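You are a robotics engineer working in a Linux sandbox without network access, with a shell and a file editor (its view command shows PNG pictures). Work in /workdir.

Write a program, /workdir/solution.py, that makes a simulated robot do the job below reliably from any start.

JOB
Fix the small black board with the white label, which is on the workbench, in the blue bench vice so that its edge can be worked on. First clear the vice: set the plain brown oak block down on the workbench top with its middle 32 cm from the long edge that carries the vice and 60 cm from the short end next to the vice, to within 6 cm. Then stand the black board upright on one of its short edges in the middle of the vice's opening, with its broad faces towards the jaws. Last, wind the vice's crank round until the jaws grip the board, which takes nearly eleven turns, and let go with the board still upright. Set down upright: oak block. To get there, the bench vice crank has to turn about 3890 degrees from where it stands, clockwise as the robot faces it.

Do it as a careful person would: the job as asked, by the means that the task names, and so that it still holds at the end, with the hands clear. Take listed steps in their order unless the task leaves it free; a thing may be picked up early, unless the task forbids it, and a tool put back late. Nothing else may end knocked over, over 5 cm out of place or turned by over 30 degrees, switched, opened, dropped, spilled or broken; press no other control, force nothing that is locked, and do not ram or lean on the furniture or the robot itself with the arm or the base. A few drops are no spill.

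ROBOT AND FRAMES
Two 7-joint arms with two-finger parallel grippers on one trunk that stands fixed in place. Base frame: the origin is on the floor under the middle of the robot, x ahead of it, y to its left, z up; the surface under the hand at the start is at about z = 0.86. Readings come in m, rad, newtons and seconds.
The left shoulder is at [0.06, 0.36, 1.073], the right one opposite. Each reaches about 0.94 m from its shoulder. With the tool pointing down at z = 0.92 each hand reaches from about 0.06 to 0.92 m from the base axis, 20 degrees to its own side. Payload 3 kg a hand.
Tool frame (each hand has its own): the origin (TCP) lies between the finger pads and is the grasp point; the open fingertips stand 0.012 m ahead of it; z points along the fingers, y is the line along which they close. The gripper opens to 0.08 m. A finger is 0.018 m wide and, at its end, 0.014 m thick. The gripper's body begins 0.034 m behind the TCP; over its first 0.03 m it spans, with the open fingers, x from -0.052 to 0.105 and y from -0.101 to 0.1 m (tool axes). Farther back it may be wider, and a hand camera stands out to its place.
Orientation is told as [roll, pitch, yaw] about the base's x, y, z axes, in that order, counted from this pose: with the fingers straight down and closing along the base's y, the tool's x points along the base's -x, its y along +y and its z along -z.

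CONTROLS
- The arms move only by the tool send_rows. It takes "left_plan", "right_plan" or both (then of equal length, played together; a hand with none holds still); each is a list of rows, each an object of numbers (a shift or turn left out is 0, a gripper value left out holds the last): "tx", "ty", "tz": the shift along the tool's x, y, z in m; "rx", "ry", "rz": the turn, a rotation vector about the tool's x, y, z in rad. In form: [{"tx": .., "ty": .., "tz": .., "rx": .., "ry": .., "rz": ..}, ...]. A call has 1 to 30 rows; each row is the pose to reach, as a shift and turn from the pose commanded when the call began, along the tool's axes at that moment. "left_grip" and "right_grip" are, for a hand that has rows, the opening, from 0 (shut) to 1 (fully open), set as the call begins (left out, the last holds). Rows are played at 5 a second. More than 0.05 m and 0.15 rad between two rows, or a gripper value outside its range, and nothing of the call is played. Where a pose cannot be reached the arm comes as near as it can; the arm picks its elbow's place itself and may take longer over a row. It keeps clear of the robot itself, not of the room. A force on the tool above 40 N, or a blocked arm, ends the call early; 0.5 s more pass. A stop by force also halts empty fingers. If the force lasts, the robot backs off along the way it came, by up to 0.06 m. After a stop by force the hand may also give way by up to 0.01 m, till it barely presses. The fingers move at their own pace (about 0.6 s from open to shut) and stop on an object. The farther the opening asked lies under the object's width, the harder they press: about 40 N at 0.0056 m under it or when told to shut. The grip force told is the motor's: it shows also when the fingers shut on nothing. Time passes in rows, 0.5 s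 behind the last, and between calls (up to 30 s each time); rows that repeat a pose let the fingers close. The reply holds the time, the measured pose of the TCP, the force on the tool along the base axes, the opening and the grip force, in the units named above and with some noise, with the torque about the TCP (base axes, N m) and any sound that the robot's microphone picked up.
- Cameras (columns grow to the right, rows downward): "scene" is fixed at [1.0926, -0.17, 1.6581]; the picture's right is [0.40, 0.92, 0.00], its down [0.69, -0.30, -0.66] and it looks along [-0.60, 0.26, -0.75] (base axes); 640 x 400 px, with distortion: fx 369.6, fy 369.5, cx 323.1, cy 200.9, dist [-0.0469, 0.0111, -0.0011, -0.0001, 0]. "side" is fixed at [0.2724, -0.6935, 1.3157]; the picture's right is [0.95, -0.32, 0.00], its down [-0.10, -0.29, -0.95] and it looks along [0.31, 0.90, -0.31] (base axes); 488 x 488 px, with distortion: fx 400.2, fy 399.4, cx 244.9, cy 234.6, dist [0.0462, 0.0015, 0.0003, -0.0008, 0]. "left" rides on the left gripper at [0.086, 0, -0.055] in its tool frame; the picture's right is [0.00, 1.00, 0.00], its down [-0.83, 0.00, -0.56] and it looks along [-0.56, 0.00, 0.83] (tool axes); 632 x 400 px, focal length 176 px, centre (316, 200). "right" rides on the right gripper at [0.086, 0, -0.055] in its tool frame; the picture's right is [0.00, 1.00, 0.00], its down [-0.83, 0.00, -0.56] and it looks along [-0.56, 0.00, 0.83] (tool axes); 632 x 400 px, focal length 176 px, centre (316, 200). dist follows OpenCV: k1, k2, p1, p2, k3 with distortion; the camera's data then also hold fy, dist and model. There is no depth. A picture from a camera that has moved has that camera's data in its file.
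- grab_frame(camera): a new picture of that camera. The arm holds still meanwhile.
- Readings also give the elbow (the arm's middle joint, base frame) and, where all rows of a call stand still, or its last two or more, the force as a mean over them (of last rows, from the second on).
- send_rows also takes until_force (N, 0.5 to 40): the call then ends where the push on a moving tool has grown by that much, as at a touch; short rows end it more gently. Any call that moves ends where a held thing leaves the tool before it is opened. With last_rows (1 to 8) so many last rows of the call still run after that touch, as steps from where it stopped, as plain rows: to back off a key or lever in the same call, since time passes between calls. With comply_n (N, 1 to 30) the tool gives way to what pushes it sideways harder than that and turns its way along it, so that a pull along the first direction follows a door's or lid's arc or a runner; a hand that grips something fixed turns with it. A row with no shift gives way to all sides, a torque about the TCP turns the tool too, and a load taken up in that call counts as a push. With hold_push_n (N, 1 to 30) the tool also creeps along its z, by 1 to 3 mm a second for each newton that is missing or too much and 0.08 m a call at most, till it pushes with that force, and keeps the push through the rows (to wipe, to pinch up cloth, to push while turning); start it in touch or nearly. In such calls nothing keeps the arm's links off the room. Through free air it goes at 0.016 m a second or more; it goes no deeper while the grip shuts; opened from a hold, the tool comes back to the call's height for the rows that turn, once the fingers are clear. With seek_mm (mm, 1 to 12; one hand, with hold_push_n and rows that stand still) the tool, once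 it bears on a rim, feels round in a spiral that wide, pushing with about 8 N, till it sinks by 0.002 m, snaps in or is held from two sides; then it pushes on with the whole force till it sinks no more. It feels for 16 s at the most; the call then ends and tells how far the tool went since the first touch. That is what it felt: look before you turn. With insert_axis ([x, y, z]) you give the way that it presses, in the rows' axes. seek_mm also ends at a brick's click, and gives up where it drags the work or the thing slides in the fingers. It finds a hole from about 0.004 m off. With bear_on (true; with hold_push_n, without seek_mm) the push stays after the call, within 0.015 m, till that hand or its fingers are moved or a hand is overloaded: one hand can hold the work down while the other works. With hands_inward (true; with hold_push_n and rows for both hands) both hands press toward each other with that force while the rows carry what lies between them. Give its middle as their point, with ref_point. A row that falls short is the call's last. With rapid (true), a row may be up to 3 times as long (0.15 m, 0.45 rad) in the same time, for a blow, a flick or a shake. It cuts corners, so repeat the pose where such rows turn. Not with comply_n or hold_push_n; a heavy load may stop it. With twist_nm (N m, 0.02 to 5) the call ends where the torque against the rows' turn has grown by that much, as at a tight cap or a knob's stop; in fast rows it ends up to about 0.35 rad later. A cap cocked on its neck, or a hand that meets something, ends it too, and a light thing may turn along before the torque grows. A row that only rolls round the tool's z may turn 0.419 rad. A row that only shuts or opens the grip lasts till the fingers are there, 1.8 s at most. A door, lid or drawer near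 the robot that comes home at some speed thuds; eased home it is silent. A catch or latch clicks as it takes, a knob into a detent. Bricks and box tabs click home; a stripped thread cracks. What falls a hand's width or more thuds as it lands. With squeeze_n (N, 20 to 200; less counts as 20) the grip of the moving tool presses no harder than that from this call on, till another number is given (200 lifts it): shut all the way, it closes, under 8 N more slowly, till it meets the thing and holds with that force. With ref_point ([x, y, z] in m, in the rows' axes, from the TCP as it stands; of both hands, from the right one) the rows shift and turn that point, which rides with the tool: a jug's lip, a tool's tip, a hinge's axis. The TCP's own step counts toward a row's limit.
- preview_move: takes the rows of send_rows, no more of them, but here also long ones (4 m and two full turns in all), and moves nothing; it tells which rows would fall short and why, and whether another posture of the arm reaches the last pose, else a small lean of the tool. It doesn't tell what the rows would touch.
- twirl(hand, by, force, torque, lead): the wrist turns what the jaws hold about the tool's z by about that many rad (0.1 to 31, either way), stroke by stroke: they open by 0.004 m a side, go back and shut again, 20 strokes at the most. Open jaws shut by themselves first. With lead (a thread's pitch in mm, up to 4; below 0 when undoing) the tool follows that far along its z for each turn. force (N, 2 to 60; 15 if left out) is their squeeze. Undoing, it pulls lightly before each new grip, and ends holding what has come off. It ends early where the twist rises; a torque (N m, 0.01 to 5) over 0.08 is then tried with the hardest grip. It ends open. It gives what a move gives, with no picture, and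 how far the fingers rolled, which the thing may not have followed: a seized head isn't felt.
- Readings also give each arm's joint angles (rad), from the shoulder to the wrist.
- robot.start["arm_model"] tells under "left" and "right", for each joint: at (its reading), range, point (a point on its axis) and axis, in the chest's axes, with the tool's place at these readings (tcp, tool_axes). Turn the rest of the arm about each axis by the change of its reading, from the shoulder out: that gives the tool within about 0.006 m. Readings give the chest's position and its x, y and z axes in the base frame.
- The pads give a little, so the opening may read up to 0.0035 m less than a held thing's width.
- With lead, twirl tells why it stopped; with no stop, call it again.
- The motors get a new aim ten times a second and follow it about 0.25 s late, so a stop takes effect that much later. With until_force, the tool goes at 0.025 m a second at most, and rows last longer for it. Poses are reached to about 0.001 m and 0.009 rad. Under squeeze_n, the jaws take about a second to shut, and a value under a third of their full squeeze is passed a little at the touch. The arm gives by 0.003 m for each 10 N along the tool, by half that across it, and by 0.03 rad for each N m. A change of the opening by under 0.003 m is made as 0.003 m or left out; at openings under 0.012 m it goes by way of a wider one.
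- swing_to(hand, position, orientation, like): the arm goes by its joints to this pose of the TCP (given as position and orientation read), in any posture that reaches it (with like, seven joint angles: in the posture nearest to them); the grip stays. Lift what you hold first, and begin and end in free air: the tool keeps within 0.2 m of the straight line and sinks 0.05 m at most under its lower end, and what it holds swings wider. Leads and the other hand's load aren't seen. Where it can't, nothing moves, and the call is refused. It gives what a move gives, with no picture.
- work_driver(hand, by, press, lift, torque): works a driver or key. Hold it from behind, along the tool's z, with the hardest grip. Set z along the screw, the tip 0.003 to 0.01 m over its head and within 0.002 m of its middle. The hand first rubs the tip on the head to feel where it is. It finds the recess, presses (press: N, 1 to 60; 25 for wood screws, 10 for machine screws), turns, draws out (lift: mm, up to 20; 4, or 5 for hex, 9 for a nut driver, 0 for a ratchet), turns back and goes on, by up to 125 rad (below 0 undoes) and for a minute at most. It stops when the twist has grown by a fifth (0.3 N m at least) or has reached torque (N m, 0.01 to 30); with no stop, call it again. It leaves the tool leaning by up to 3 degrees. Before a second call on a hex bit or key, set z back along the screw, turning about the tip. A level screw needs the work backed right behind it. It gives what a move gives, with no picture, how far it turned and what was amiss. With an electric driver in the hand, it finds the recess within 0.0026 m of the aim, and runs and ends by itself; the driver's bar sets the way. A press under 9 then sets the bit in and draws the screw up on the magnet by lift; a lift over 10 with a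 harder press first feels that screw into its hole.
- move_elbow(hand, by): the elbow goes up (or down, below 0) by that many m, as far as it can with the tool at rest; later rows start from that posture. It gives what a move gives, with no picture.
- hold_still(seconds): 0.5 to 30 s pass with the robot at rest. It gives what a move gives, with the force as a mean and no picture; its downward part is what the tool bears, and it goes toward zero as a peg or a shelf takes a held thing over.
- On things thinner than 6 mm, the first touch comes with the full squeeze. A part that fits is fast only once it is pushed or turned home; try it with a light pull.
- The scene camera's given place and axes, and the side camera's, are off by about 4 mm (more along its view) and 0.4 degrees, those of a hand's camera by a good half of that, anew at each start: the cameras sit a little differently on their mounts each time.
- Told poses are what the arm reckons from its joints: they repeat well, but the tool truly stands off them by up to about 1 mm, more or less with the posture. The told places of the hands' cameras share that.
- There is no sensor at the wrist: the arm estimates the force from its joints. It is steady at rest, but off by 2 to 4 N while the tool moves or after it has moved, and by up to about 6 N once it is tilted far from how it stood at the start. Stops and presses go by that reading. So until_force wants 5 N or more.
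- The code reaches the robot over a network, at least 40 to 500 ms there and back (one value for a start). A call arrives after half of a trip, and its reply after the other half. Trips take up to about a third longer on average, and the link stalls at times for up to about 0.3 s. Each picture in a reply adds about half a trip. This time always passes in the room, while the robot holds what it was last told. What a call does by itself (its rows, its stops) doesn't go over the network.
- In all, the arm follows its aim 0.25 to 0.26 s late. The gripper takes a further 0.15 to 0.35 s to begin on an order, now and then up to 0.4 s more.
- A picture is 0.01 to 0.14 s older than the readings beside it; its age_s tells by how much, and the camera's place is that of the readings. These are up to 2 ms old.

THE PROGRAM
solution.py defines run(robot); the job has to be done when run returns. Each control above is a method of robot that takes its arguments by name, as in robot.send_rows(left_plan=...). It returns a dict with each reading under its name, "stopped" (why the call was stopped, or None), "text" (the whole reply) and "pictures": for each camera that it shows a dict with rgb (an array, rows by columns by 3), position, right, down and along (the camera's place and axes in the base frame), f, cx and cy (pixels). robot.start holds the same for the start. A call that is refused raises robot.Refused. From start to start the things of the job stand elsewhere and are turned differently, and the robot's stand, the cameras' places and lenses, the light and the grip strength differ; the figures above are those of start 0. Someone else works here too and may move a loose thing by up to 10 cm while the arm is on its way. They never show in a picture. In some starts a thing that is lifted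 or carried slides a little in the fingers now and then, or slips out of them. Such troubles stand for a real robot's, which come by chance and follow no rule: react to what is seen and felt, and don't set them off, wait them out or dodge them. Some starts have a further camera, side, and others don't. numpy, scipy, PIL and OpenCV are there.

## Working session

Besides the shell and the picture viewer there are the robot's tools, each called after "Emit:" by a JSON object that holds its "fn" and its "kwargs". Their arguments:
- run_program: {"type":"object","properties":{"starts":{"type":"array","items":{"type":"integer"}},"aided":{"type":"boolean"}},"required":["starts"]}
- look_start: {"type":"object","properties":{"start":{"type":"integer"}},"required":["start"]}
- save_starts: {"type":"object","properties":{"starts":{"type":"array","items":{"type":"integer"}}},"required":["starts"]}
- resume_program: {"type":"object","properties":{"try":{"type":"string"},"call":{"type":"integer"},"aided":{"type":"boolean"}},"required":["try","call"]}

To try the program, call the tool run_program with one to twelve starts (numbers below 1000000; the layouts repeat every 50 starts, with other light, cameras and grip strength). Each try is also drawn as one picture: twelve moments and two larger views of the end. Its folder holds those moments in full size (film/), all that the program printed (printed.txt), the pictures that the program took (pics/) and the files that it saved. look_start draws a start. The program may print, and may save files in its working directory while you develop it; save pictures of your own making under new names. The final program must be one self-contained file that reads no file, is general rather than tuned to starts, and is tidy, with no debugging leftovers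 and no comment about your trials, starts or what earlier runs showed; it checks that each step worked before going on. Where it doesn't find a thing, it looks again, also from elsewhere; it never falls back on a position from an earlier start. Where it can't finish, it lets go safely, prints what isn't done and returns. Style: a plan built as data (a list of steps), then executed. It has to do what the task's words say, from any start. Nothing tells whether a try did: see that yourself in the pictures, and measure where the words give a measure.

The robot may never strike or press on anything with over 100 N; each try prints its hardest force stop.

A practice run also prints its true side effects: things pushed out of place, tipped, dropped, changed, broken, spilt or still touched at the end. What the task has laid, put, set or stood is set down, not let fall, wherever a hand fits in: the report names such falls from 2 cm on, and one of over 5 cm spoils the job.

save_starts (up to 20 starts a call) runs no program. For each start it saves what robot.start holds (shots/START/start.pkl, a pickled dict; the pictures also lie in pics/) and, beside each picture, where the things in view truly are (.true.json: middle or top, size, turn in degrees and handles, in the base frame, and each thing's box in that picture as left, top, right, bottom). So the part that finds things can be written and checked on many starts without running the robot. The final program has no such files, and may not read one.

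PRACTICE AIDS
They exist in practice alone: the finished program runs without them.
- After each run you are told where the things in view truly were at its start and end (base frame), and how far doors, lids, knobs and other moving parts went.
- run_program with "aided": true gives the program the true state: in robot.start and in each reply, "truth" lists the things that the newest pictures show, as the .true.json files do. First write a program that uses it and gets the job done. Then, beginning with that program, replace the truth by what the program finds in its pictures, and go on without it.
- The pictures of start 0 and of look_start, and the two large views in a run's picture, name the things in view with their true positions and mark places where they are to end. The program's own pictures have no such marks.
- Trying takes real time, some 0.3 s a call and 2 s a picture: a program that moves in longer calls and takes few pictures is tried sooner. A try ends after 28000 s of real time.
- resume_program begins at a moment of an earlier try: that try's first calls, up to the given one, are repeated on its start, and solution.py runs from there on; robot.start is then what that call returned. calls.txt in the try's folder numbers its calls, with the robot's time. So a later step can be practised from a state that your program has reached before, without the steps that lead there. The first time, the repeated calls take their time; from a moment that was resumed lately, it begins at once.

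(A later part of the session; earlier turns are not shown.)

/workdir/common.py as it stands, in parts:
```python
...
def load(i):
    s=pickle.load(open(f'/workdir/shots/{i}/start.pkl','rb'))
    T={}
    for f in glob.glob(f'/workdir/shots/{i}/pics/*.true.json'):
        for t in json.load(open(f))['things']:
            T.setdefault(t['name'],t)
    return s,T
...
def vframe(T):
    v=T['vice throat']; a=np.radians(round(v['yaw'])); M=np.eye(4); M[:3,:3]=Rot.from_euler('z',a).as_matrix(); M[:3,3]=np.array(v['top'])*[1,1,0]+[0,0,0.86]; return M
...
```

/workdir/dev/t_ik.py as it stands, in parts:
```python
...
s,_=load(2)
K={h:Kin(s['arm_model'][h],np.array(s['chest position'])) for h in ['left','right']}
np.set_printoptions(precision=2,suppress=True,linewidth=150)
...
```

View /workdir/v/z.png

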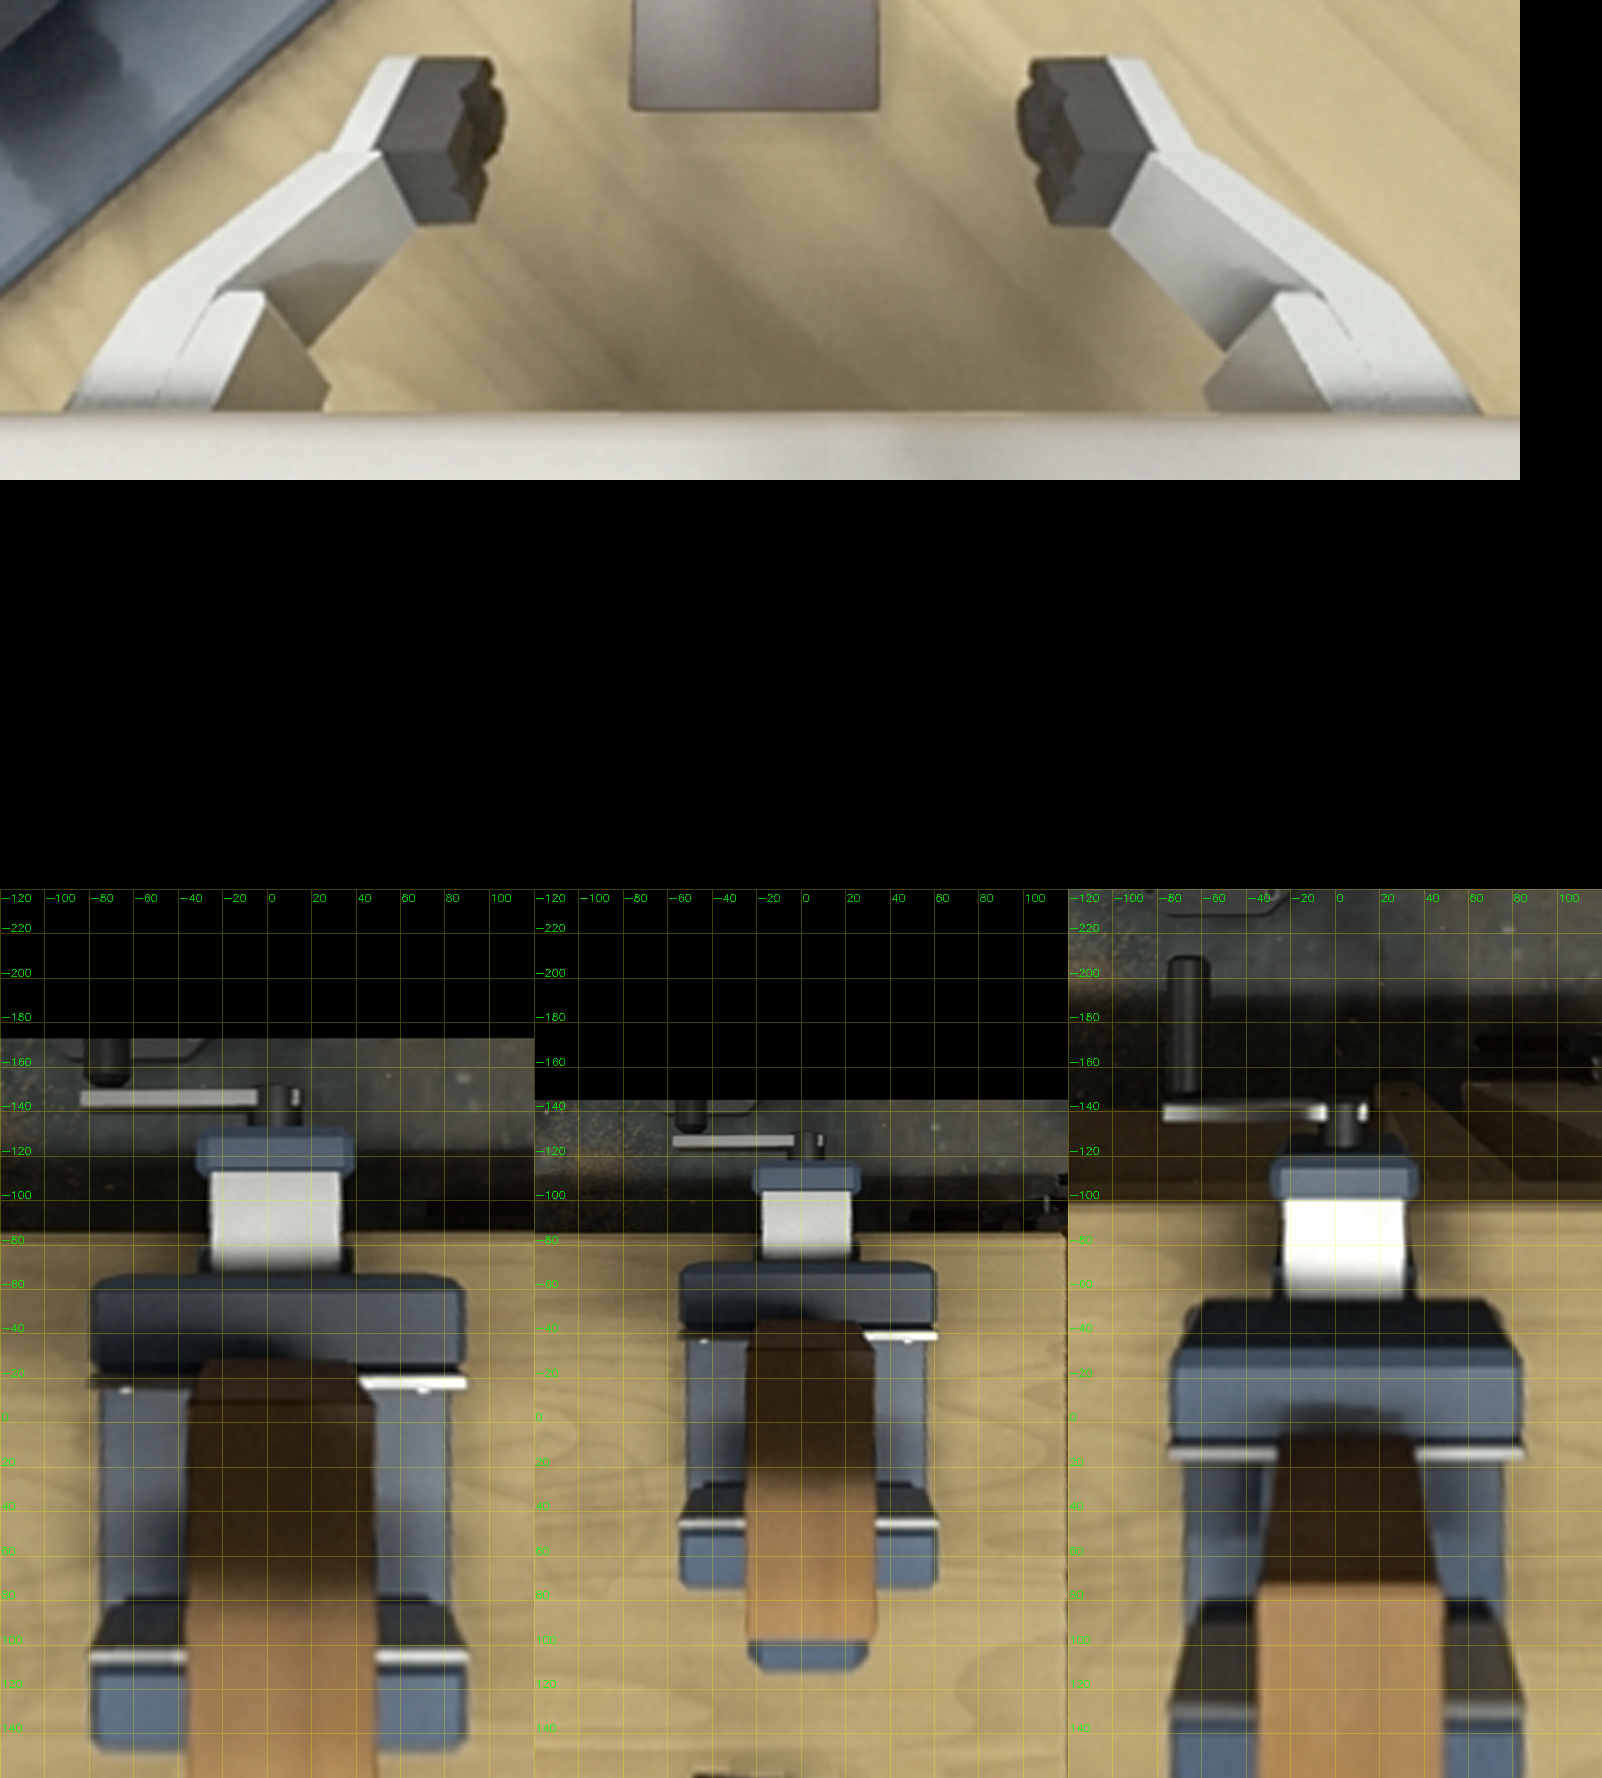

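```bash
mkdir -p /workdir/dev/parts; cd /workdir; cat > dev/parts/10_head.py <<'E'
"""Clear a bench vice, stand the black board in it and wind it shut.

Poses are 4 x 4 matrices in the robot's base frame, lengths are metres and angles radians.
The vice's frame lies on the bench top under the middle of the open jaws: x runs along the
screw away from the crank and z points up. The frame of a loose thing lies in its middle,
with x along its length.
"""
from collections import namedtuple
from itertools import product

import cv2
import numpy as np
from scipy import ndimage, optimize
from scipy.spatial.transform import Rotation

DEG = np.pi / 180
X, Y, Z = np.eye(3)
HANDS = ("left", "right")


class Trouble(Exception):
    """A step did not go as planned; the message says what was seen or felt."""


# ---------------------------------------------------------------- geometry

def shift(x=0.0, y=0.0, z=0.0):
    pose = np.eye(4)
    pose[:3, 3] = x, y, z
    return pose


def turn(axis, angle=1.0):
    pose = np.eye(4)
    pose[:3, :3] = Rotation.from_rotvec(np.multiply(axis, angle)).as_matrix()
    return pose


def lean(tilt):
    """The tool with its camera towards -x and its fingers down, leaning towards +x by tilt."""
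    return turn(Y, np.pi - tilt)


def inverse(pose):
    return np.linalg.inv(pose)


def apply(pose, points):
    """Points (n, 3) carried by one pose, or by each of a stack of poses."""
    return np.asarray(points) @ np.swapaxes(pose[..., :3, :3], -1, -2) + pose[..., None, :3, 3]


def place(pose):
    return pose[..., :3, 3]


def heading(direction):
    return np.arctan2(direction[1], direction[0])


def wrap(angle):
    return (angle + np.pi) % (2 * np.pi) - np.pi


def rotation_vector(pose):
    return Rotation.from_matrix(pose[..., :3, :3]).as_rotvec()


def apart(a, b):
    """Distance and angle between two poses."""
    return np.linalg.norm(place(a) - place(b)), np.linalg.norm(rotation_vector(inverse(a) @ b))


def blend(a, b, count):
    """count poses on the straight way from a (left out) to b."""
    part = np.arange(1, count + 1)[:, None] / count
    poses = np.tile(np.eye(4), (count, 1, 1))
    poses[:, :3, :3] = a[:3, :3] @ Rotation.from_rotvec(part * rotation_vector(inverse(a) @ b)).as_matrix()
    poses[:, :3, 3] = place(a) + part * (place(b) - place(a))
    return poses


def densify(keys, step, twist):
    """The way through the key poses, without the first, in steps no longer than given."""
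    legs = []
    for a, b in zip(keys, keys[1:]):
        distance, angle = apart(a, b)
        legs.append(blend(a, b, int(max(1, np.ceil(distance / step), np.ceil(angle / twist)))))
    return np.concatenate(legs)


def grid(*axes):
    return np.array(list(product(*axes)), float)


class Box(namedtuple("Box", "pose half chamfer")):
    """A box given by the pose of its middle and its half sizes."""

    @classmethod
    def spanning(cls, x, y, z, chamfer=0.0):
        low, high = np.transpose([x, y, z])
        return cls(shift(*(low + high) / 2), (high - low) / 2, chamfer)

    def at(self, pose):
        return self._replace(pose=pose @ self.pose)

    def corners(self):
        return apply(self.pose, grid(*[(-1, 1)] * 3) * self.half)

    def distance(self, points):
        beyond = np.abs((points - place(self.pose)) @ self.pose[:3, :3]) - self.half
        return np.linalg.norm(np.maximum(beyond, 0), axis=-1) + np.minimum(beyond.max(-1), 0)


E
cat > dev/parts/20_model.py <<'E'
# ---------------------------------------------------------------- the things and the robot

BENCH_HEIGHT = 0.86
BOARD = Box(np.eye(4), np.array([0.050, 0.035, 0.008]), 0.0)
OAK = Box(np.eye(4), np.array([0.050, 0.0225, 0.030]), 0.0)
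VICE = {
    "foot": Box.spanning((-0.047, 0.137), (-0.079, 0.079), (0.0, 0.012), 0.002),
    "body": Box.spanning((-0.020, 0.132), (-0.036, 0.036), (0.012, 0.064), 0.006),
    "fixed jaw": Box.spanning((0.041, 0.075), (-0.058, 0.058), (0.066, 0.120), 0.004),
    "anvil": Box.spanning((0.078, 0.124), (-0.030, 0.030), (0.064, 0.112), 0.007),
    "moving jaw": Box.spanning((-0.077, -0.040), (-0.058, 0.058), (0.070, 0.120), 0.004),
    "nut": Box.spanning((-0.082, -0.044), (-0.032, 0.032), (0.020, 0.070), 0.004),
    "slide": Box.spanning((-0.115, 0.041), (-0.024, 0.024), (0.058, 0.070), 0.001),
    "end plate": Box.spanning((-0.131, -0.114), (-0.030, 0.030), (0.010, 0.072), 0.004),
}
SLIDE_TOP, JAW_TOP = 0.070, 0.120
CRANK_HEIGHT, CRANK_RADIUS, CRANK_GRIP_X, HANDLE_WIDTH = 0.040, 0.070, -0.190, 0.020
PEDESTAL = Box.spanning((-0.20, 0.17), (-0.50, 0.50), (0.0, 0.745))

# Balls (x, y, z, radius) in the tool's frame that cover the hand, its camera and the last link.
HAND_BALLS = np.array(
    [(0, y, z, r) for y in (-0.08, -0.04, 0, 0.04, 0.08) for z, r in ((-0.056, 0.026), (-0.098, 0.032))]
    + [(-0.036, y, -0.064, 0.023) for y in (-0.012, 0.012)]
    + [(0.094, y, -0.068, 0.021) for y in (-0.010, 0.010)]
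    + [(0.055, 0, -0.086, 0.014), (0, 0, -0.145, 0.05), (0, 0, -0.2, 0.052), (0, 0, -0.245, 0.05)]
    + [(0, y, -0.128, 0.034) for y in (-0.065, 0.065)])


E
cat > dev/parts/30_kin.py <<'E'
# ---------------------------------------------------------------- kinematics and clearance

class Chain:
    """One arm's kinematics, worked for many postures (n, 7) at once."""

    def __init__(self, model, chest, side):
        self.side = side
        self.zero = np.array(model["at"])
        self.low, self.high = np.array(model["range"]).T
        self.points = apply(chest, model["point"])
        self.axes = np.array(model["axis"]) @ chest[:3, :3].T
        self.axes /= np.linalg.norm(self.axes, axis=1, keepdims=True)
        self.skews = np.cross(np.eye(3), self.axes[:, None])
        tool_axes = Rotation.from_matrix(np.transpose(model["tool_axes"]))
        self.tool = chest @ shift(*model["tcp"]) @ turn(tool_axes.as_rotvec())

    def forward(self, joints):
        """The tool's poses, and a point on each joint's axis with that axis."""
        link = np.tile(np.eye(4), (len(joints), 1, 1))
        points, axes = [], []
        for point, axis, skew, angle in zip(self.points, self.axes, self.skews, (joints - self.zero).T):
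            points.append(link[:, :3, :3] @ point + place(link))
            axes.append(link[:, :3, :3] @ axis)
            sine, cosine = np.sin(angle)[:, None, None], np.cos(angle)[:, None, None]
            link[:, :3, :3] = link[:, :3, :3] @ (np.eye(3) + sine * skew + (1 - cosine) * (skew @ skew))
            link[:, :3, 3] = points[-1] - link[:, :3, :3] @ point
        return link @ self.tool, np.stack(points, 1), np.stack(axes, 1)

    def solve(self, goals, joints, rounds, margin=0.0):
        """Least joint motion towards the goal poses; gives the postures and what they fall short by."""
        for left in range(rounds, -1, -1):
            tool, points, axes = self.forward(joints)
            twist = rotation_vector(goals[:, :3, :3] @ tool[:, :3, :3].transpose(0, 2, 1))
            error = np.hstack([place(goals) - place(tool), 0.3 * twist])
            if not left:
                return joints, np.linalg.norm(error, axis=1)
            effect = np.concatenate([np.cross(axes, place(tool)[:, None] - points), 0.3 * axes], 2)
            normal = effect.transpose(0, 2, 1) @ effect + 1e-4 * np.eye(6)
            change = (effect @ np.linalg.solve(normal, error[..., None]))[..., 0]
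            change /= np.maximum(1, np.abs(change).max(1, keepdims=True) / 0.5)
            joints = np.clip(joints + change, self.low + margin, self.high - margin)

    def seeds(self, goals):
        """Elbow-up postures (n, k, 7) to solve from, with the elbow and the wrist turned variously."""
        offset = place(goals) - self.points[0]
        bearing = np.arctan2(offset[:, 1], offset[:, 0]) * self.axes[0, 2]
        postures = np.array([(-swivel, 0.5, 1.2 * swivel, 1.7, 0, 1.2, roll)
                             for swivel in (-0.6, 0, 0.6) for roll in (-2.6, -0.8, 1.0)])
        return postures + bearing[:, None, None] * np.eye(7)[0]

    def balls(self, joints):
        """Centres (n, k, 3) and radii (k) of balls that cover the hand and forearm, then the upper arm."""
        tool, points, axes = self.forward(joints)
        shoulder, elbow, wrist = points[:, 0], points[:, 3], points[:, 5]
        back = axes[:, 4] * np.sign(((elbow - wrist) * axes[:, 4]).sum(1, keepdims=True))
        strut = -self.side * axes[:, 5]
        forearm = [(0, 0.082, 0.052), (0, 0.03, 0.055), (0, -0.015, 0.055), (0.07, 0.09, 0.035),
                   (0.14, 0.075, 0.04), (0.2, 0.02, 0.06), (0.28, 0, 0.062), (0.36, 0, 0.065)]
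        parts = [(wrist + along * back + aside * strut, radius) for along, aside, radius in forearm]
        parts += [(elbow + aside * axes[:, 3], 0.068) for aside in (-0.05, 0.05)]
        parts += [((shoulder + points[:, 2]) / 2, 0.07)]
        parts += [(shoulder + aside * axes[:, 1], 0.07) for aside in (-0.06, 0.06)]
        parts += [(shoulder - depth * Z, 0.075) for depth in (0.1, 0.2, 0.28)]
        centres = np.concatenate([apply(tool, HAND_BALLS[:, :3]), np.stack([c for c, _ in parts], 1)], 1)
        return centres, np.append(HAND_BALLS[:, 3], [radius for _, radius in parts])


E
cat > dev/t_crank.py <<'E'
import sys; sys.path.insert(0,'/workdir')
for f in ['10_head','20_model','30_kin']: exec(open(f'/workdir/dev/parts/{f}.py').read())
from common import load,vframe
np.set_printoptions(precision=2,suppress=True,linewidth=170)
def cpose(V,ph,roll,tilt,flip):
    return V@shift(CRANK_GRIP_X,-CRANK_RADIUS*np.cos(ph),CRANK_HEIGHT-CRANK_RADIUS*np.sin(ph))@turn(X,roll)@lean(tilt)@turn(Z,flip)
for i in [0,2,9,14,23]:
    s,T=load(i); V=vframe(T); chest=shift(*s['chest position'])
    C={h:Chain(s['arm_model'][h],chest,sd) for h,sd in zip(HANDS,(1,-1))}
    for span in (90,120):
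      res=[]
      for h,o in (HANDS,HANDS[::-1]):
        c=C[h]; oc,orad=C[o].balls(np.array([[-0.9,-0.5,0,2.3,0,1.3,0]]))
        cand=list(product((25,35,45,60),(0,180),range(-120,31,15)))
        routes=[]
        for tilt,flip,r0 in cand:
            r=[]
            for k in range(2*360//span):
                r+=[cpose(V,(k*span+a)*DEG,(r0+a)*DEG,tilt*DEG,flip*DEG) for a in range(0,span+1,15)]
                r+=[cpose(V,(k*span+span)*DEG,(r0+a)*DEG,tilt*DEG,flip*DEG) for a in range(span-15,0,-15)]
            routes.append(r)
        routes=np.array(routes); sd=c.seeds(routes[:,0]); idx=np.repeat(np.arange(len(cand)),sd.shape[1])
        q,e=c.solve(routes[idx,0],sd.reshape(-1,7),40,0.15); k=e<0.002; q=q[k]; idx=idx[k]; q0=q.copy()
        mar=np.full(len(q),9.); stp=np.zeros(len(q)); err=stp.copy(); clr=mar.copy()
        for t in range(routes.shape[1]):
            q2,e=c.solve(routes[idx,t],q,3); stp=np.maximum(stp,np.abs(q2-q).max(1)); q=q2; err=np.maximum(err,e)
            mar=np.minimum(mar,np.minimum(q-c.low,c.high-q).min(1))
            b,r=c.balls(q); n=len(HAND_BALLS)+5
            d=(np.linalg.norm(b[:,:n,None]-oc[0],axis=-1)-r[:n,None]-orad).min((1,2))
            d2=(np.linalg.norm(b[:,:n,None]-b[:,None,-6:],axis=-1)-r[:n,None]-r[-6:]).min((1,2))
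            d3=(PEDESTAL.distance(b[:,:n])-r[:n]).min(1)
            clr=np.minimum(clr,np.minimum(np.minimum(d,d2),d3))
        sc=np.minimum(mar,0.5)-0.7*stp+5*np.minimum(clr,0.07)-100*err
        for j in range(len(q)): res.append((sc[j],h,cand[idx[j]],mar[j],stp[j],clr[j],err[j],q0[j],np.abs(q[j]-q0[j]).max()))
      res.sort(key=lambda r:-r[0]); seen=set()
      print('start',i,'span',span)
      for r in res:
        if (r[1],r[2][1]) in seen: continue
        seen.add((r[1],r[2][1]))
        if r[6]<0.003: print('  %.2f'%r[0],r[1],r[2],'mar %.2f step %.2f clr %.3f'%r[3:6],r[7],'drift %.2f'%r[8])
E
time python3 dev/t_crank.py
```

```text
start 0 span 90
  -0.01 right (60, 180, -30) mar 0.53 step 0.45 clr -0.039 [ 0.92  0.68  0.42  1.77 -1.47  1.41 -1.34] drift 0.49
  -0.19 left (25, 180, 30) mar 0.08 step 0.52 clr 0.021 [ 0.65 -0.13 -0.02  2.77 -1.1   0.77 -1.71] drift 1.65
  -0.20 left (25, 0, 30) mar 0.08 step 0.53 clr 0.020 [ 0.65 -0.13 -0.02  2.77 -1.1   0.76  1.43] drift 1.64
  -0.28 right (60, 0, 30) mar 0.12 step 0.42 clr -0.020 [ 0.77  0.51  0.43  2.06 -1.97  0.97 -3.27] drift 0.42
start 0 span 120
  -0.03 right (60, 180, -45) mar 0.49 step 0.47 clr -0.038 [ 1.15  0.72  0.19  1.68 -1.34  1.47 -1.6 ] drift 0.44
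  -0.14 left (25, 180, 15) mar 0.05 step 0.30 clr 0.005 [ 0.92 -0.22 -0.46  2.83 -1.24  0.53 -1.63] drift 0.40
  -0.14 left (25, 0, 15) mar 0.05 step 0.31 clr 0.004 [ 0.94 -0.22 -0.48  2.83 -1.25  0.54  1.51] drift 0.37
  -0.34 right (60, 0, 30) mar 0.10 step 0.40 clr -0.032 [ 0.77  0.51  0.43  2.06 -1.97  0.97 -3.27] drift 0.41
start 2 span 90
  0.05 right (60, 180, -75) mar 0.50 step 0.38 clr -0.037 [ 1.13  0.77  0.24  1.72 -1.4   1.74 -1.96] drift 0.21
  0.04 left (25, 180, 30) mar 0.13 step 0.30 clr 0.024 [ 0.93 -0.05 -0.18  2.66 -1.01  0.83 -1.69] drift 0.63
  0.02 left (25, 0, 30) mar 0.13 step 0.33 clr 0.026 [ 0.84 -0.05 -0.09  2.66 -1.01  0.83  1.45] drift 0.81
  -0.11 right (60, 0, -120) mar 0.27 step 0.27 clr -0.037 [ 1.71  0.98 -0.43  1.67 -1.24  1.67  0.48] drift 0.21
start 2 span 120
  0.02 right (60, 180, -75) mar 0.50 step 0.40 clr -0.039 [ 0.95  0.81  0.45  1.72 -1.52  1.85 -1.95] drift 0.23
  -0.10 left (25, 180, 30) mar 0.16 step 0.28 clr -0.013 [ 0.93 -0.05 -0.18  2.66 -1.01  0.83 -1.69] drift 0.48
  -0.12 left (25, 0, 30) mar 0.16 step 0.31 clr -0.012 [ 0.84 -0.05 -0.09  2.66 -1.01  0.83  1.45] drift 0.59
  -0.25 right (60, 0, 30) mar 0.22 step 0.44 clr -0.032 [ 1.28  0.38 -0.18  2.19 -1.94  0.76 -3.11] drift 0.44
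start 9 span 90
  0.68 right (45, 180, -120) mar 0.52 step 0.24 clr 0.099 [ 1.11  0.8  -0.16  2.   -0.78  2.12 -2.31] drift 0.18
  0.66 left (25, 0, -120) mar 0.60 step 0.27 clr 0.174 [ 0.21  0.95  0.51  1.96  1.8   1.58 -1.14] drift 0.18
  0.51 right (25, 0, -120) mar 0.36 step 0.29 clr 0.141 [ 1.15  0.98 -0.33  1.78 -0.55  2.3   0.83] drift 0.16
  0.44 left (35, 180, 0) mar 0.54 step 0.29 clr 0.030 [ 0.48  0.45  0.47  2.1  -1.55  0.23 -1.61] drift 0.25
start 9 span 120
  0.47 right (60, 180, -120) mar 0.35 step 0.32 clr 0.084 [ 0.57  0.73  0.45  2.15 -1.09  2.24 -2.16] drift 0.22
  0.42 left (25, 0, -120) mar 0.65 step 0.61 clr 0.083 [ 0.88  0.85 -0.17  2.    2.22  1.99 -0.98] drift 1.01
  0.25 right (45, 0, -120) mar 0.16 step 0.30 clr 0.060 [ 1.96  1.28 -0.96  2.08 -0.32  1.71  0.27] drift 0.43
  0.24 left (35, 180, 0) mar 0.60 step 0.40 clr 0.005 [ 0.48  0.45  0.47  2.1  -1.55  0.23 -1.61] drift 0.44
start 14 span 90
  0.67 left (45, 0, -120) mar 0.68 step 0.26 clr 0.273 [-0.09  0.83  0.48  2.08  1.87  1.52 -1.01] drift 0.21
  0.65 left (25, 180, 30) mar 0.69 step 0.29 clr 0.107 [ 0.46  0.37  0.28  2.14 -1.41  0.53 -2.12] drift 0.31
  0.60 right (60, 180, -30) mar 0.60 step 0.36 clr 0.166 [ 0.23  0.78  0.81  1.81 -1.36  1.83 -1.12] drift 0.29
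  0.34 right (60, 0, 30) mar 0.24 step 0.36 clr 0.114 [ 0.36  0.44  0.53  2.19 -1.62  1.26 -3.18] drift 0.33
start 14 span 120
  0.65 left (25, 0, -120) mar 0.53 step 0.29 clr 0.262 [ 0.5   0.93 -0.18  1.83  1.93  2.1  -0.86] drift 0.14
  0.60 right (60, 180, -30) mar 0.56 step 0.35 clr 0.148 [ 0.23  0.78  0.81  1.81 -1.36  1.83 -1.12] drift 0.28
  0.60 left (35, 180, 30) mar 0.46 step 0.29 clr 0.098 [ 0.78  0.36 -0.1   2.15 -1.75  0.34 -1.76] drift 0.30
  0.32 right (60, 0, 30) mar 0.22 step 0.35 clr 0.114 [ 0.36  0.44  0.53  2.19 -1.62  1.26 -3.18] drift 0.33
start 23 span 90
  0.68 left (45, 0, -120) mar 0.59 step 0.25 clr 0.299 [-0.26  0.91  0.51  1.93  1.68  1.5  -0.88] drift 0.23
  0.59 right (60, 180, 30) mar 0.52 step 0.37 clr 0.176 [ 0.43  0.67  0.5   1.83 -1.64  1.32 -0.19] drift 0.33
  0.59 left (35, 180, 30) mar 0.51 step 0.36 clr 0.166 [ 0.59  0.4  -0.11  2.06 -1.93  0.21 -1.73] drift 0.42
  0.09 right (60, 0, 30) mar 0.00 step 0.37 clr 0.176 [ 0.48  0.66  0.43  1.83 -1.6   1.28 -3.33] drift 0.33
start 23 span 120
  0.65 left (35, 0, -120) mar 0.52 step 0.29 clr 0.299 [ 0.33  0.92 -0.16  1.81  1.93  2.01 -0.77] drift 0.19
  0.56 right (60, 180, 0) mar 0.47 step 0.37 clr 0.176 [ 0.41  0.8   0.59  1.63 -1.45  1.53 -0.78] drift 0.28
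  0.42 left (25, 180, 30) mar 0.39 step 0.44 clr 0.172 [ 0.31  0.4   0.23  2.1  -1.48  0.4  -2.21] drift 0.27
  0.12 right (60, 0, 30) mar 0.03 step 0.36 clr 0.168 [ 0.48  0.66  0.43  1.83 -1.6   1.28 -3.33] drift 0.33
real	0m57.207s
user	0m52.045s
sys	0m4.765s
```

```bash
cd /workdir; cat > dev/t_crank.py <<'E'
import sys; sys.path.insert(0,'/workdir')
for f in ['10_head','20_model','30_kin']: exec(open(f'/workdir/dev/parts/{f}.py').read())
from common import load,vframe
np.set_printoptions(precision=2,suppress=True,linewidth=170)
def cpose(V,ph,roll,tilt,flip):
    return V@shift(CRANK_GRIP_X,-CRANK_RADIUS*np.cos(ph),CRANK_HEIGHT-CRANK_RADIUS*np.sin(ph))@turn(X,roll)@lean(tilt)@turn(Z,flip)
for i in [0,2]:
    s,T=load(i); V=vframe(T); chest=shift(*s['chest position'])
    C={h:Chain(s['arm_model'][h],chest,sd) for h,sd in zip(HANDS,(1,-1))}
    for span in (45,60,90):
      res=[]
      for h,o in (HANDS,HANDS[::-1]):
        c=C[h]; oc,orad=C[o].balls(np.array([[-1.2,-0.3,0,2.2,0,1.2,0]]))
        cand=list(product((10,20,30,40),(0,180),range(-120,61,15)))
        routes=[]
        for tilt,flip,r0 in cand:
            r=[]
            for k in range(360//span):
                r+=[cpose(V,(k*span+a)*DEG,(r0+a)*DEG,tilt*DEG,flip*DEG) for a in range(0,span+1,15)]
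                r+=[cpose(V,(k*span+span)*DEG,(r0+a)*DEG,tilt*DEG,flip*DEG) for a in range(span-15,0,-15)]
            routes.append(r)
        routes=np.array(routes); sd=c.seeds(routes[:,0]); idx=np.repeat(np.arange(len(cand)),sd.shape[1])
        q,e=c.solve(routes[idx,0],sd.reshape(-1,7),40,0.15); k=e<0.002; q=q[k]; idx=idx[k]; q0=q.copy()
        mar=np.full(len(q),9.); stp=np.zeros(len(q)); err=stp.copy(); clr=np.full((3,len(q)),9.)
        for t in range(routes.shape[1]):
            q2,e=c.solve(routes[idx,t],q,3); stp=np.maximum(stp,np.abs(q2-q).max(1)); q=q2; err=np.maximum(err,e)
            mar=np.minimum(mar,np.minimum(q-c.low,c.high-q).min(1))
            b,r=c.balls(q); n=len(HAND_BALLS)+6
            d=(np.linalg.norm(b[:,:n,None]-oc[0],axis=-1)-r[:n,None]-orad).min((1,2))
            d2=(np.linalg.norm(b[:,:n,None]-b[:,None,-5:],axis=-1)-r[:n,None]-r[-5:]).min((1,2))
            d3=(PEDESTAL.distance(b[:,:n])-r[:n]).min(1)
            clr=np.minimum(clr,[d,d2,d3])
        sc=np.minimum(mar,0.4)-0.7*stp+8*np.minimum(clr.min(0),0.04)-100*err
        for j in range(len(q)): res.append((sc[j],h,cand[idx[j]],mar[j],stp[j],clr[:,j],err[j],q0[j],np.abs(q[j]-q0[j]).max()))
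      res.sort(key=lambda r:-r[0]); seen=set()
      print('start',i,'span',span)
      for r in res:
        key=(r[1],r[2][0])
        if key in seen: continue
        seen.add(key)
        if r[6]<0.003: print('  %.2f'%r[0],r[1],r[2],'mar %.2f step %.2f'%r[3:5],'clr',r[5],r[7],'drift %.2f'%r[8])
E
time python3 dev/t_crank.py
```

```text
start 0 span 45
  0.46 left (10, 180, 60) mar 0.32 step 0.24 clr [0.24 0.09 0.07] [ 1.29  0.22 -0.48  2.45 -0.75  1.32 -1.95] drift 0.18
  0.37 left (20, 0, 60) mar 0.23 step 0.25 clr [0.27 0.09 0.08] [ 0.92  0.15 -0.08  2.53 -0.96  1.31  1.33] drift 0.31
  0.29 left (30, 180, 60) mar 0.15 step 0.25 clr [0.27 0.06 0.06] [ 0.91  0.11 -0.05  2.61 -1.13  1.27 -1.72] drift 0.32
  0.22 right (10, 0, 60) mar 0.18 step 0.41 clr [0.12 0.27 0.12] [ 0.71  0.46  0.31  2.02  2.44  0.4  -1.32] drift 0.42
  0.13 left (40, 0, 60) mar 0.06 step 0.25 clr [0.28 0.03 0.03] [ 0.87  0.08  0.02  2.69 -1.31  1.25  1.53] drift 0.31
  0.06 right (20, 180, -15) mar 0.55 step 0.49 clr [0.   0.24 0.19] [ 0.4   0.82  0.93  1.66 -1.1   1.32 -1.49] drift 0.53
  -0.03 right (40, 180, -15) mar 0.67 step 0.55 clr [-0.01  0.25  0.17] [ 0.52  0.73  0.81  1.78 -1.37  1.3  -1.29] drift 0.51
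  -0.12 right (30, 180, -15) mar 0.64 step 0.64 clr [-0.01  0.25  0.18] [ 0.45  0.77  0.87  1.73 -1.24  1.3  -1.39] drift 0.57
start 0 span 60
  0.46 left (10, 0, 60) mar 0.32 step 0.25 clr [0.28 0.12 0.05] [ 0.93  0.2  -0.12  2.44 -0.8   1.37  1.24] drift 0.28
  0.36 left (20, 0, 60) mar 0.23 step 0.26 clr [0.27 0.09 0.04] [ 0.86  0.15 -0.02  2.53 -0.97  1.32  1.33] drift 0.30
  0.28 left (30, 0, 60) mar 0.15 step 0.25 clr [0.27 0.06 0.04] [ 0.89  0.11 -0.02  2.61 -1.13  1.27  1.43] drift 0.29
  0.23 right (10, 0, 60) mar 0.18 step 0.38 clr [0.12 0.26 0.12] [ 0.32  0.59  0.71  1.97  2.54  0.28 -1.62] drift 0.28
  0.10 left (40, 180, 60) mar 0.08 step 0.23 clr [0.28 0.03 0.02] [ 0.91  0.08 -0.03  2.69 -1.31  1.25 -1.61] drift 0.25
  -0.15 right (40, 180, -15) mar 0.43 step 0.71 clr [-0.01  0.25  0.15] [ 0.52  0.73  0.81  1.78 -1.37  1.3  -1.29] drift 0.84
  -0.73 right (30, 0, -15) mar 0.00 step 0.45 clr [-0.03  0.25  0.09] [ 1.79  0.7  -0.74  1.81 -0.18  0.8   1.24] drift 0.71
start 0 span 90
  0.44 left (10, 180, 60) mar 0.32 step 0.28 clr [0.27 0.1  0.04] [ 0.6   0.2   0.21  2.43 -0.84  1.41 -1.87] drift 0.33
  0.23 right (10, 0, 60) mar 0.21 step 0.41 clr [0.12 0.27 0.11] [ 0.71  0.46  0.31  2.02  2.44  0.4  -1.32] drift 0.39
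  0.21 left (20, 180, 30) mar 0.10 step 0.31 clr [0.27 0.05 0.04] [ 0.66 -0.12 -0.03  2.74 -0.97  0.79 -1.82] drift 0.46
  0.05 left (30, 180, 30) mar 0.07 step 0.33 clr [0.27 0.03 0.04] [ 0.57 -0.14  0.06  2.79 -1.23  0.74 -1.6 ] drift 0.53
  -0.05 left (40, 0, 45) mar 0.04 step 0.26 clr [0.28 0.01 0.01] [ 0.74 -0.05  0.05  2.77 -1.38  1.02  1.64] drift 0.34
  -0.44 right (40, 0, 45) mar 0.00 step 0.73 clr [0.07 0.24 0.02] [ 1.57  0.54 -0.57  1.96 -2.51  0.24 -2.32] drift 0.32
start 2 span 45
  0.56 left (10, 180, 60) mar 0.40 step 0.23 clr [0.21 0.12 0.07] [ 1.35  0.31 -0.46  2.32 -0.65  1.37 -1.97] drift 0.20
  0.47 left (20, 0, 60) mar 0.31 step 0.24 clr [0.23 0.11 0.07] [ 1.08  0.23 -0.15  2.4  -0.87  1.35  1.3 ] drift 0.27
  0.43 right (10, 180, -15) mar 0.45 step 0.42 clr [0.05 0.21 0.18] [ 0.71  0.51  0.38  1.83 -0.54  1.05 -1.78] drift 0.34
  0.39 left (30, 0, 60) mar 0.23 step 0.23 clr [0.22 0.08 0.06] [ 1.07  0.19 -0.12  2.49 -1.04  1.31  1.4 ] drift 0.26
  0.26 left (40, 180, 60) mar 0.16 step 0.21 clr [0.23 0.05 0.03] [ 1.1   0.16 -0.12  2.57 -1.21  1.28 -1.64] drift 0.23
  0.11 right (20, 180, -15) mar 0.58 step 0.71 clr [0.03 0.21 0.19] [ 0.24  0.73  0.99  1.86 -1.11  1.26 -1.46] drift 0.59
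  0.06 right (40, 180, -30) mar 0.73 step 0.41 clr [-0.01  0.22  0.17] [ 0.7   0.61  0.57  1.84 -1.19  1.36 -1.47] drift 0.33
  0.06 right (30, 180, -30) mar 0.61 step 0.36 clr [-0.01  0.2   0.18] [ 0.42  0.79  0.93  1.74 -1.24  1.56 -1.5 ] drift 0.41
start 2 span 60
  0.55 left (10, 0, 60) mar 0.40 step 0.24 clr [0.23 0.14 0.04] [ 1.07  0.28 -0.18  2.31 -0.71  1.41  1.22] drift 0.26
  0.39 left (20, 180, 60) mar 0.32 step 0.30 clr [0.23 0.1  0.04] [ 0.75  0.24  0.18  2.39 -0.92  1.41 -1.8 ] drift 0.36
  0.31 left (30, 180, 45) mar 0.16 step 0.25 clr [0.22 0.05 0.06] [ 1.05  0.06 -0.18  2.59 -1.07  1.07 -1.67] drift 0.26
  0.27 right (10, 0, 60) mar 0.24 step 0.41 clr [0.14 0.25 0.12] [ 0.66  0.36  0.29  2.18  2.4   0.49 -1.31] drift 0.39
  0.21 left (40, 0, 45) mar 0.10 step 0.25 clr [0.23 0.04 0.04] [ 0.89  0.04  0.01  2.65 -1.28  1.07  1.62] drift 0.29
  -0.08 right (20, 180, -30) mar 0.53 step 0.63 clr [-0.    0.21  0.19] [ 0.39  0.85  0.96  1.65 -1.12  1.6  -1.56] drift 0.54
  -0.12 right (40, 180, -30) mar 0.76 step 0.65 clr [-0.01  0.23  0.17] [ 0.7   0.61  0.57  1.84 -1.19  1.36 -1.47] drift 0.47
  -0.17 right (30, 180, -30) mar 0.64 step 0.66 clr [-0.01  0.21  0.18] [ 0.42  0.79  0.93  1.74 -1.24  1.56 -1.5 ] drift 0.54
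start 2 span 90
  0.45 left (10, 180, 60) mar 0.39 step 0.28 clr [0.23 0.13 0.03] [ 0.69  0.28  0.2   2.3  -0.78  1.48 -1.86] drift 0.32
  0.29 right (10, 0, 60) mar 0.25 step 0.40 clr [0.15 0.25 0.11] [ 0.66  0.36  0.29  2.18  2.4   0.49 -1.31] drift 0.38
  0.20 left (20, 180, 30) mar 0.15 step 0.32 clr [0.23 0.06 0.03] [ 0.64 -0.04  0.1   2.63 -0.88  0.84 -1.79] drift 0.47
  0.14 left (30, 0, 30) mar 0.11 step 0.30 clr [0.23 0.05 0.03] [ 0.67 -0.06  0.08  2.69 -1.13  0.81  1.55] drift 0.42
  0.07 left (40, 180, 30) mar 0.07 step 0.27 clr [0.23 0.02 0.02] [ 0.76 -0.06  0.03  2.73 -1.38  0.83 -1.38] drift 0.34
  -0.27 right (40, 180, -45) mar 0.36 step 0.68 clr [-0.02  0.23  0.15] [ 0.78  0.73  0.57  1.68 -1.2   1.63 -1.64] drift 0.50
real	0m22.725s
user	0m19.275s
sys	0m2.551s
```

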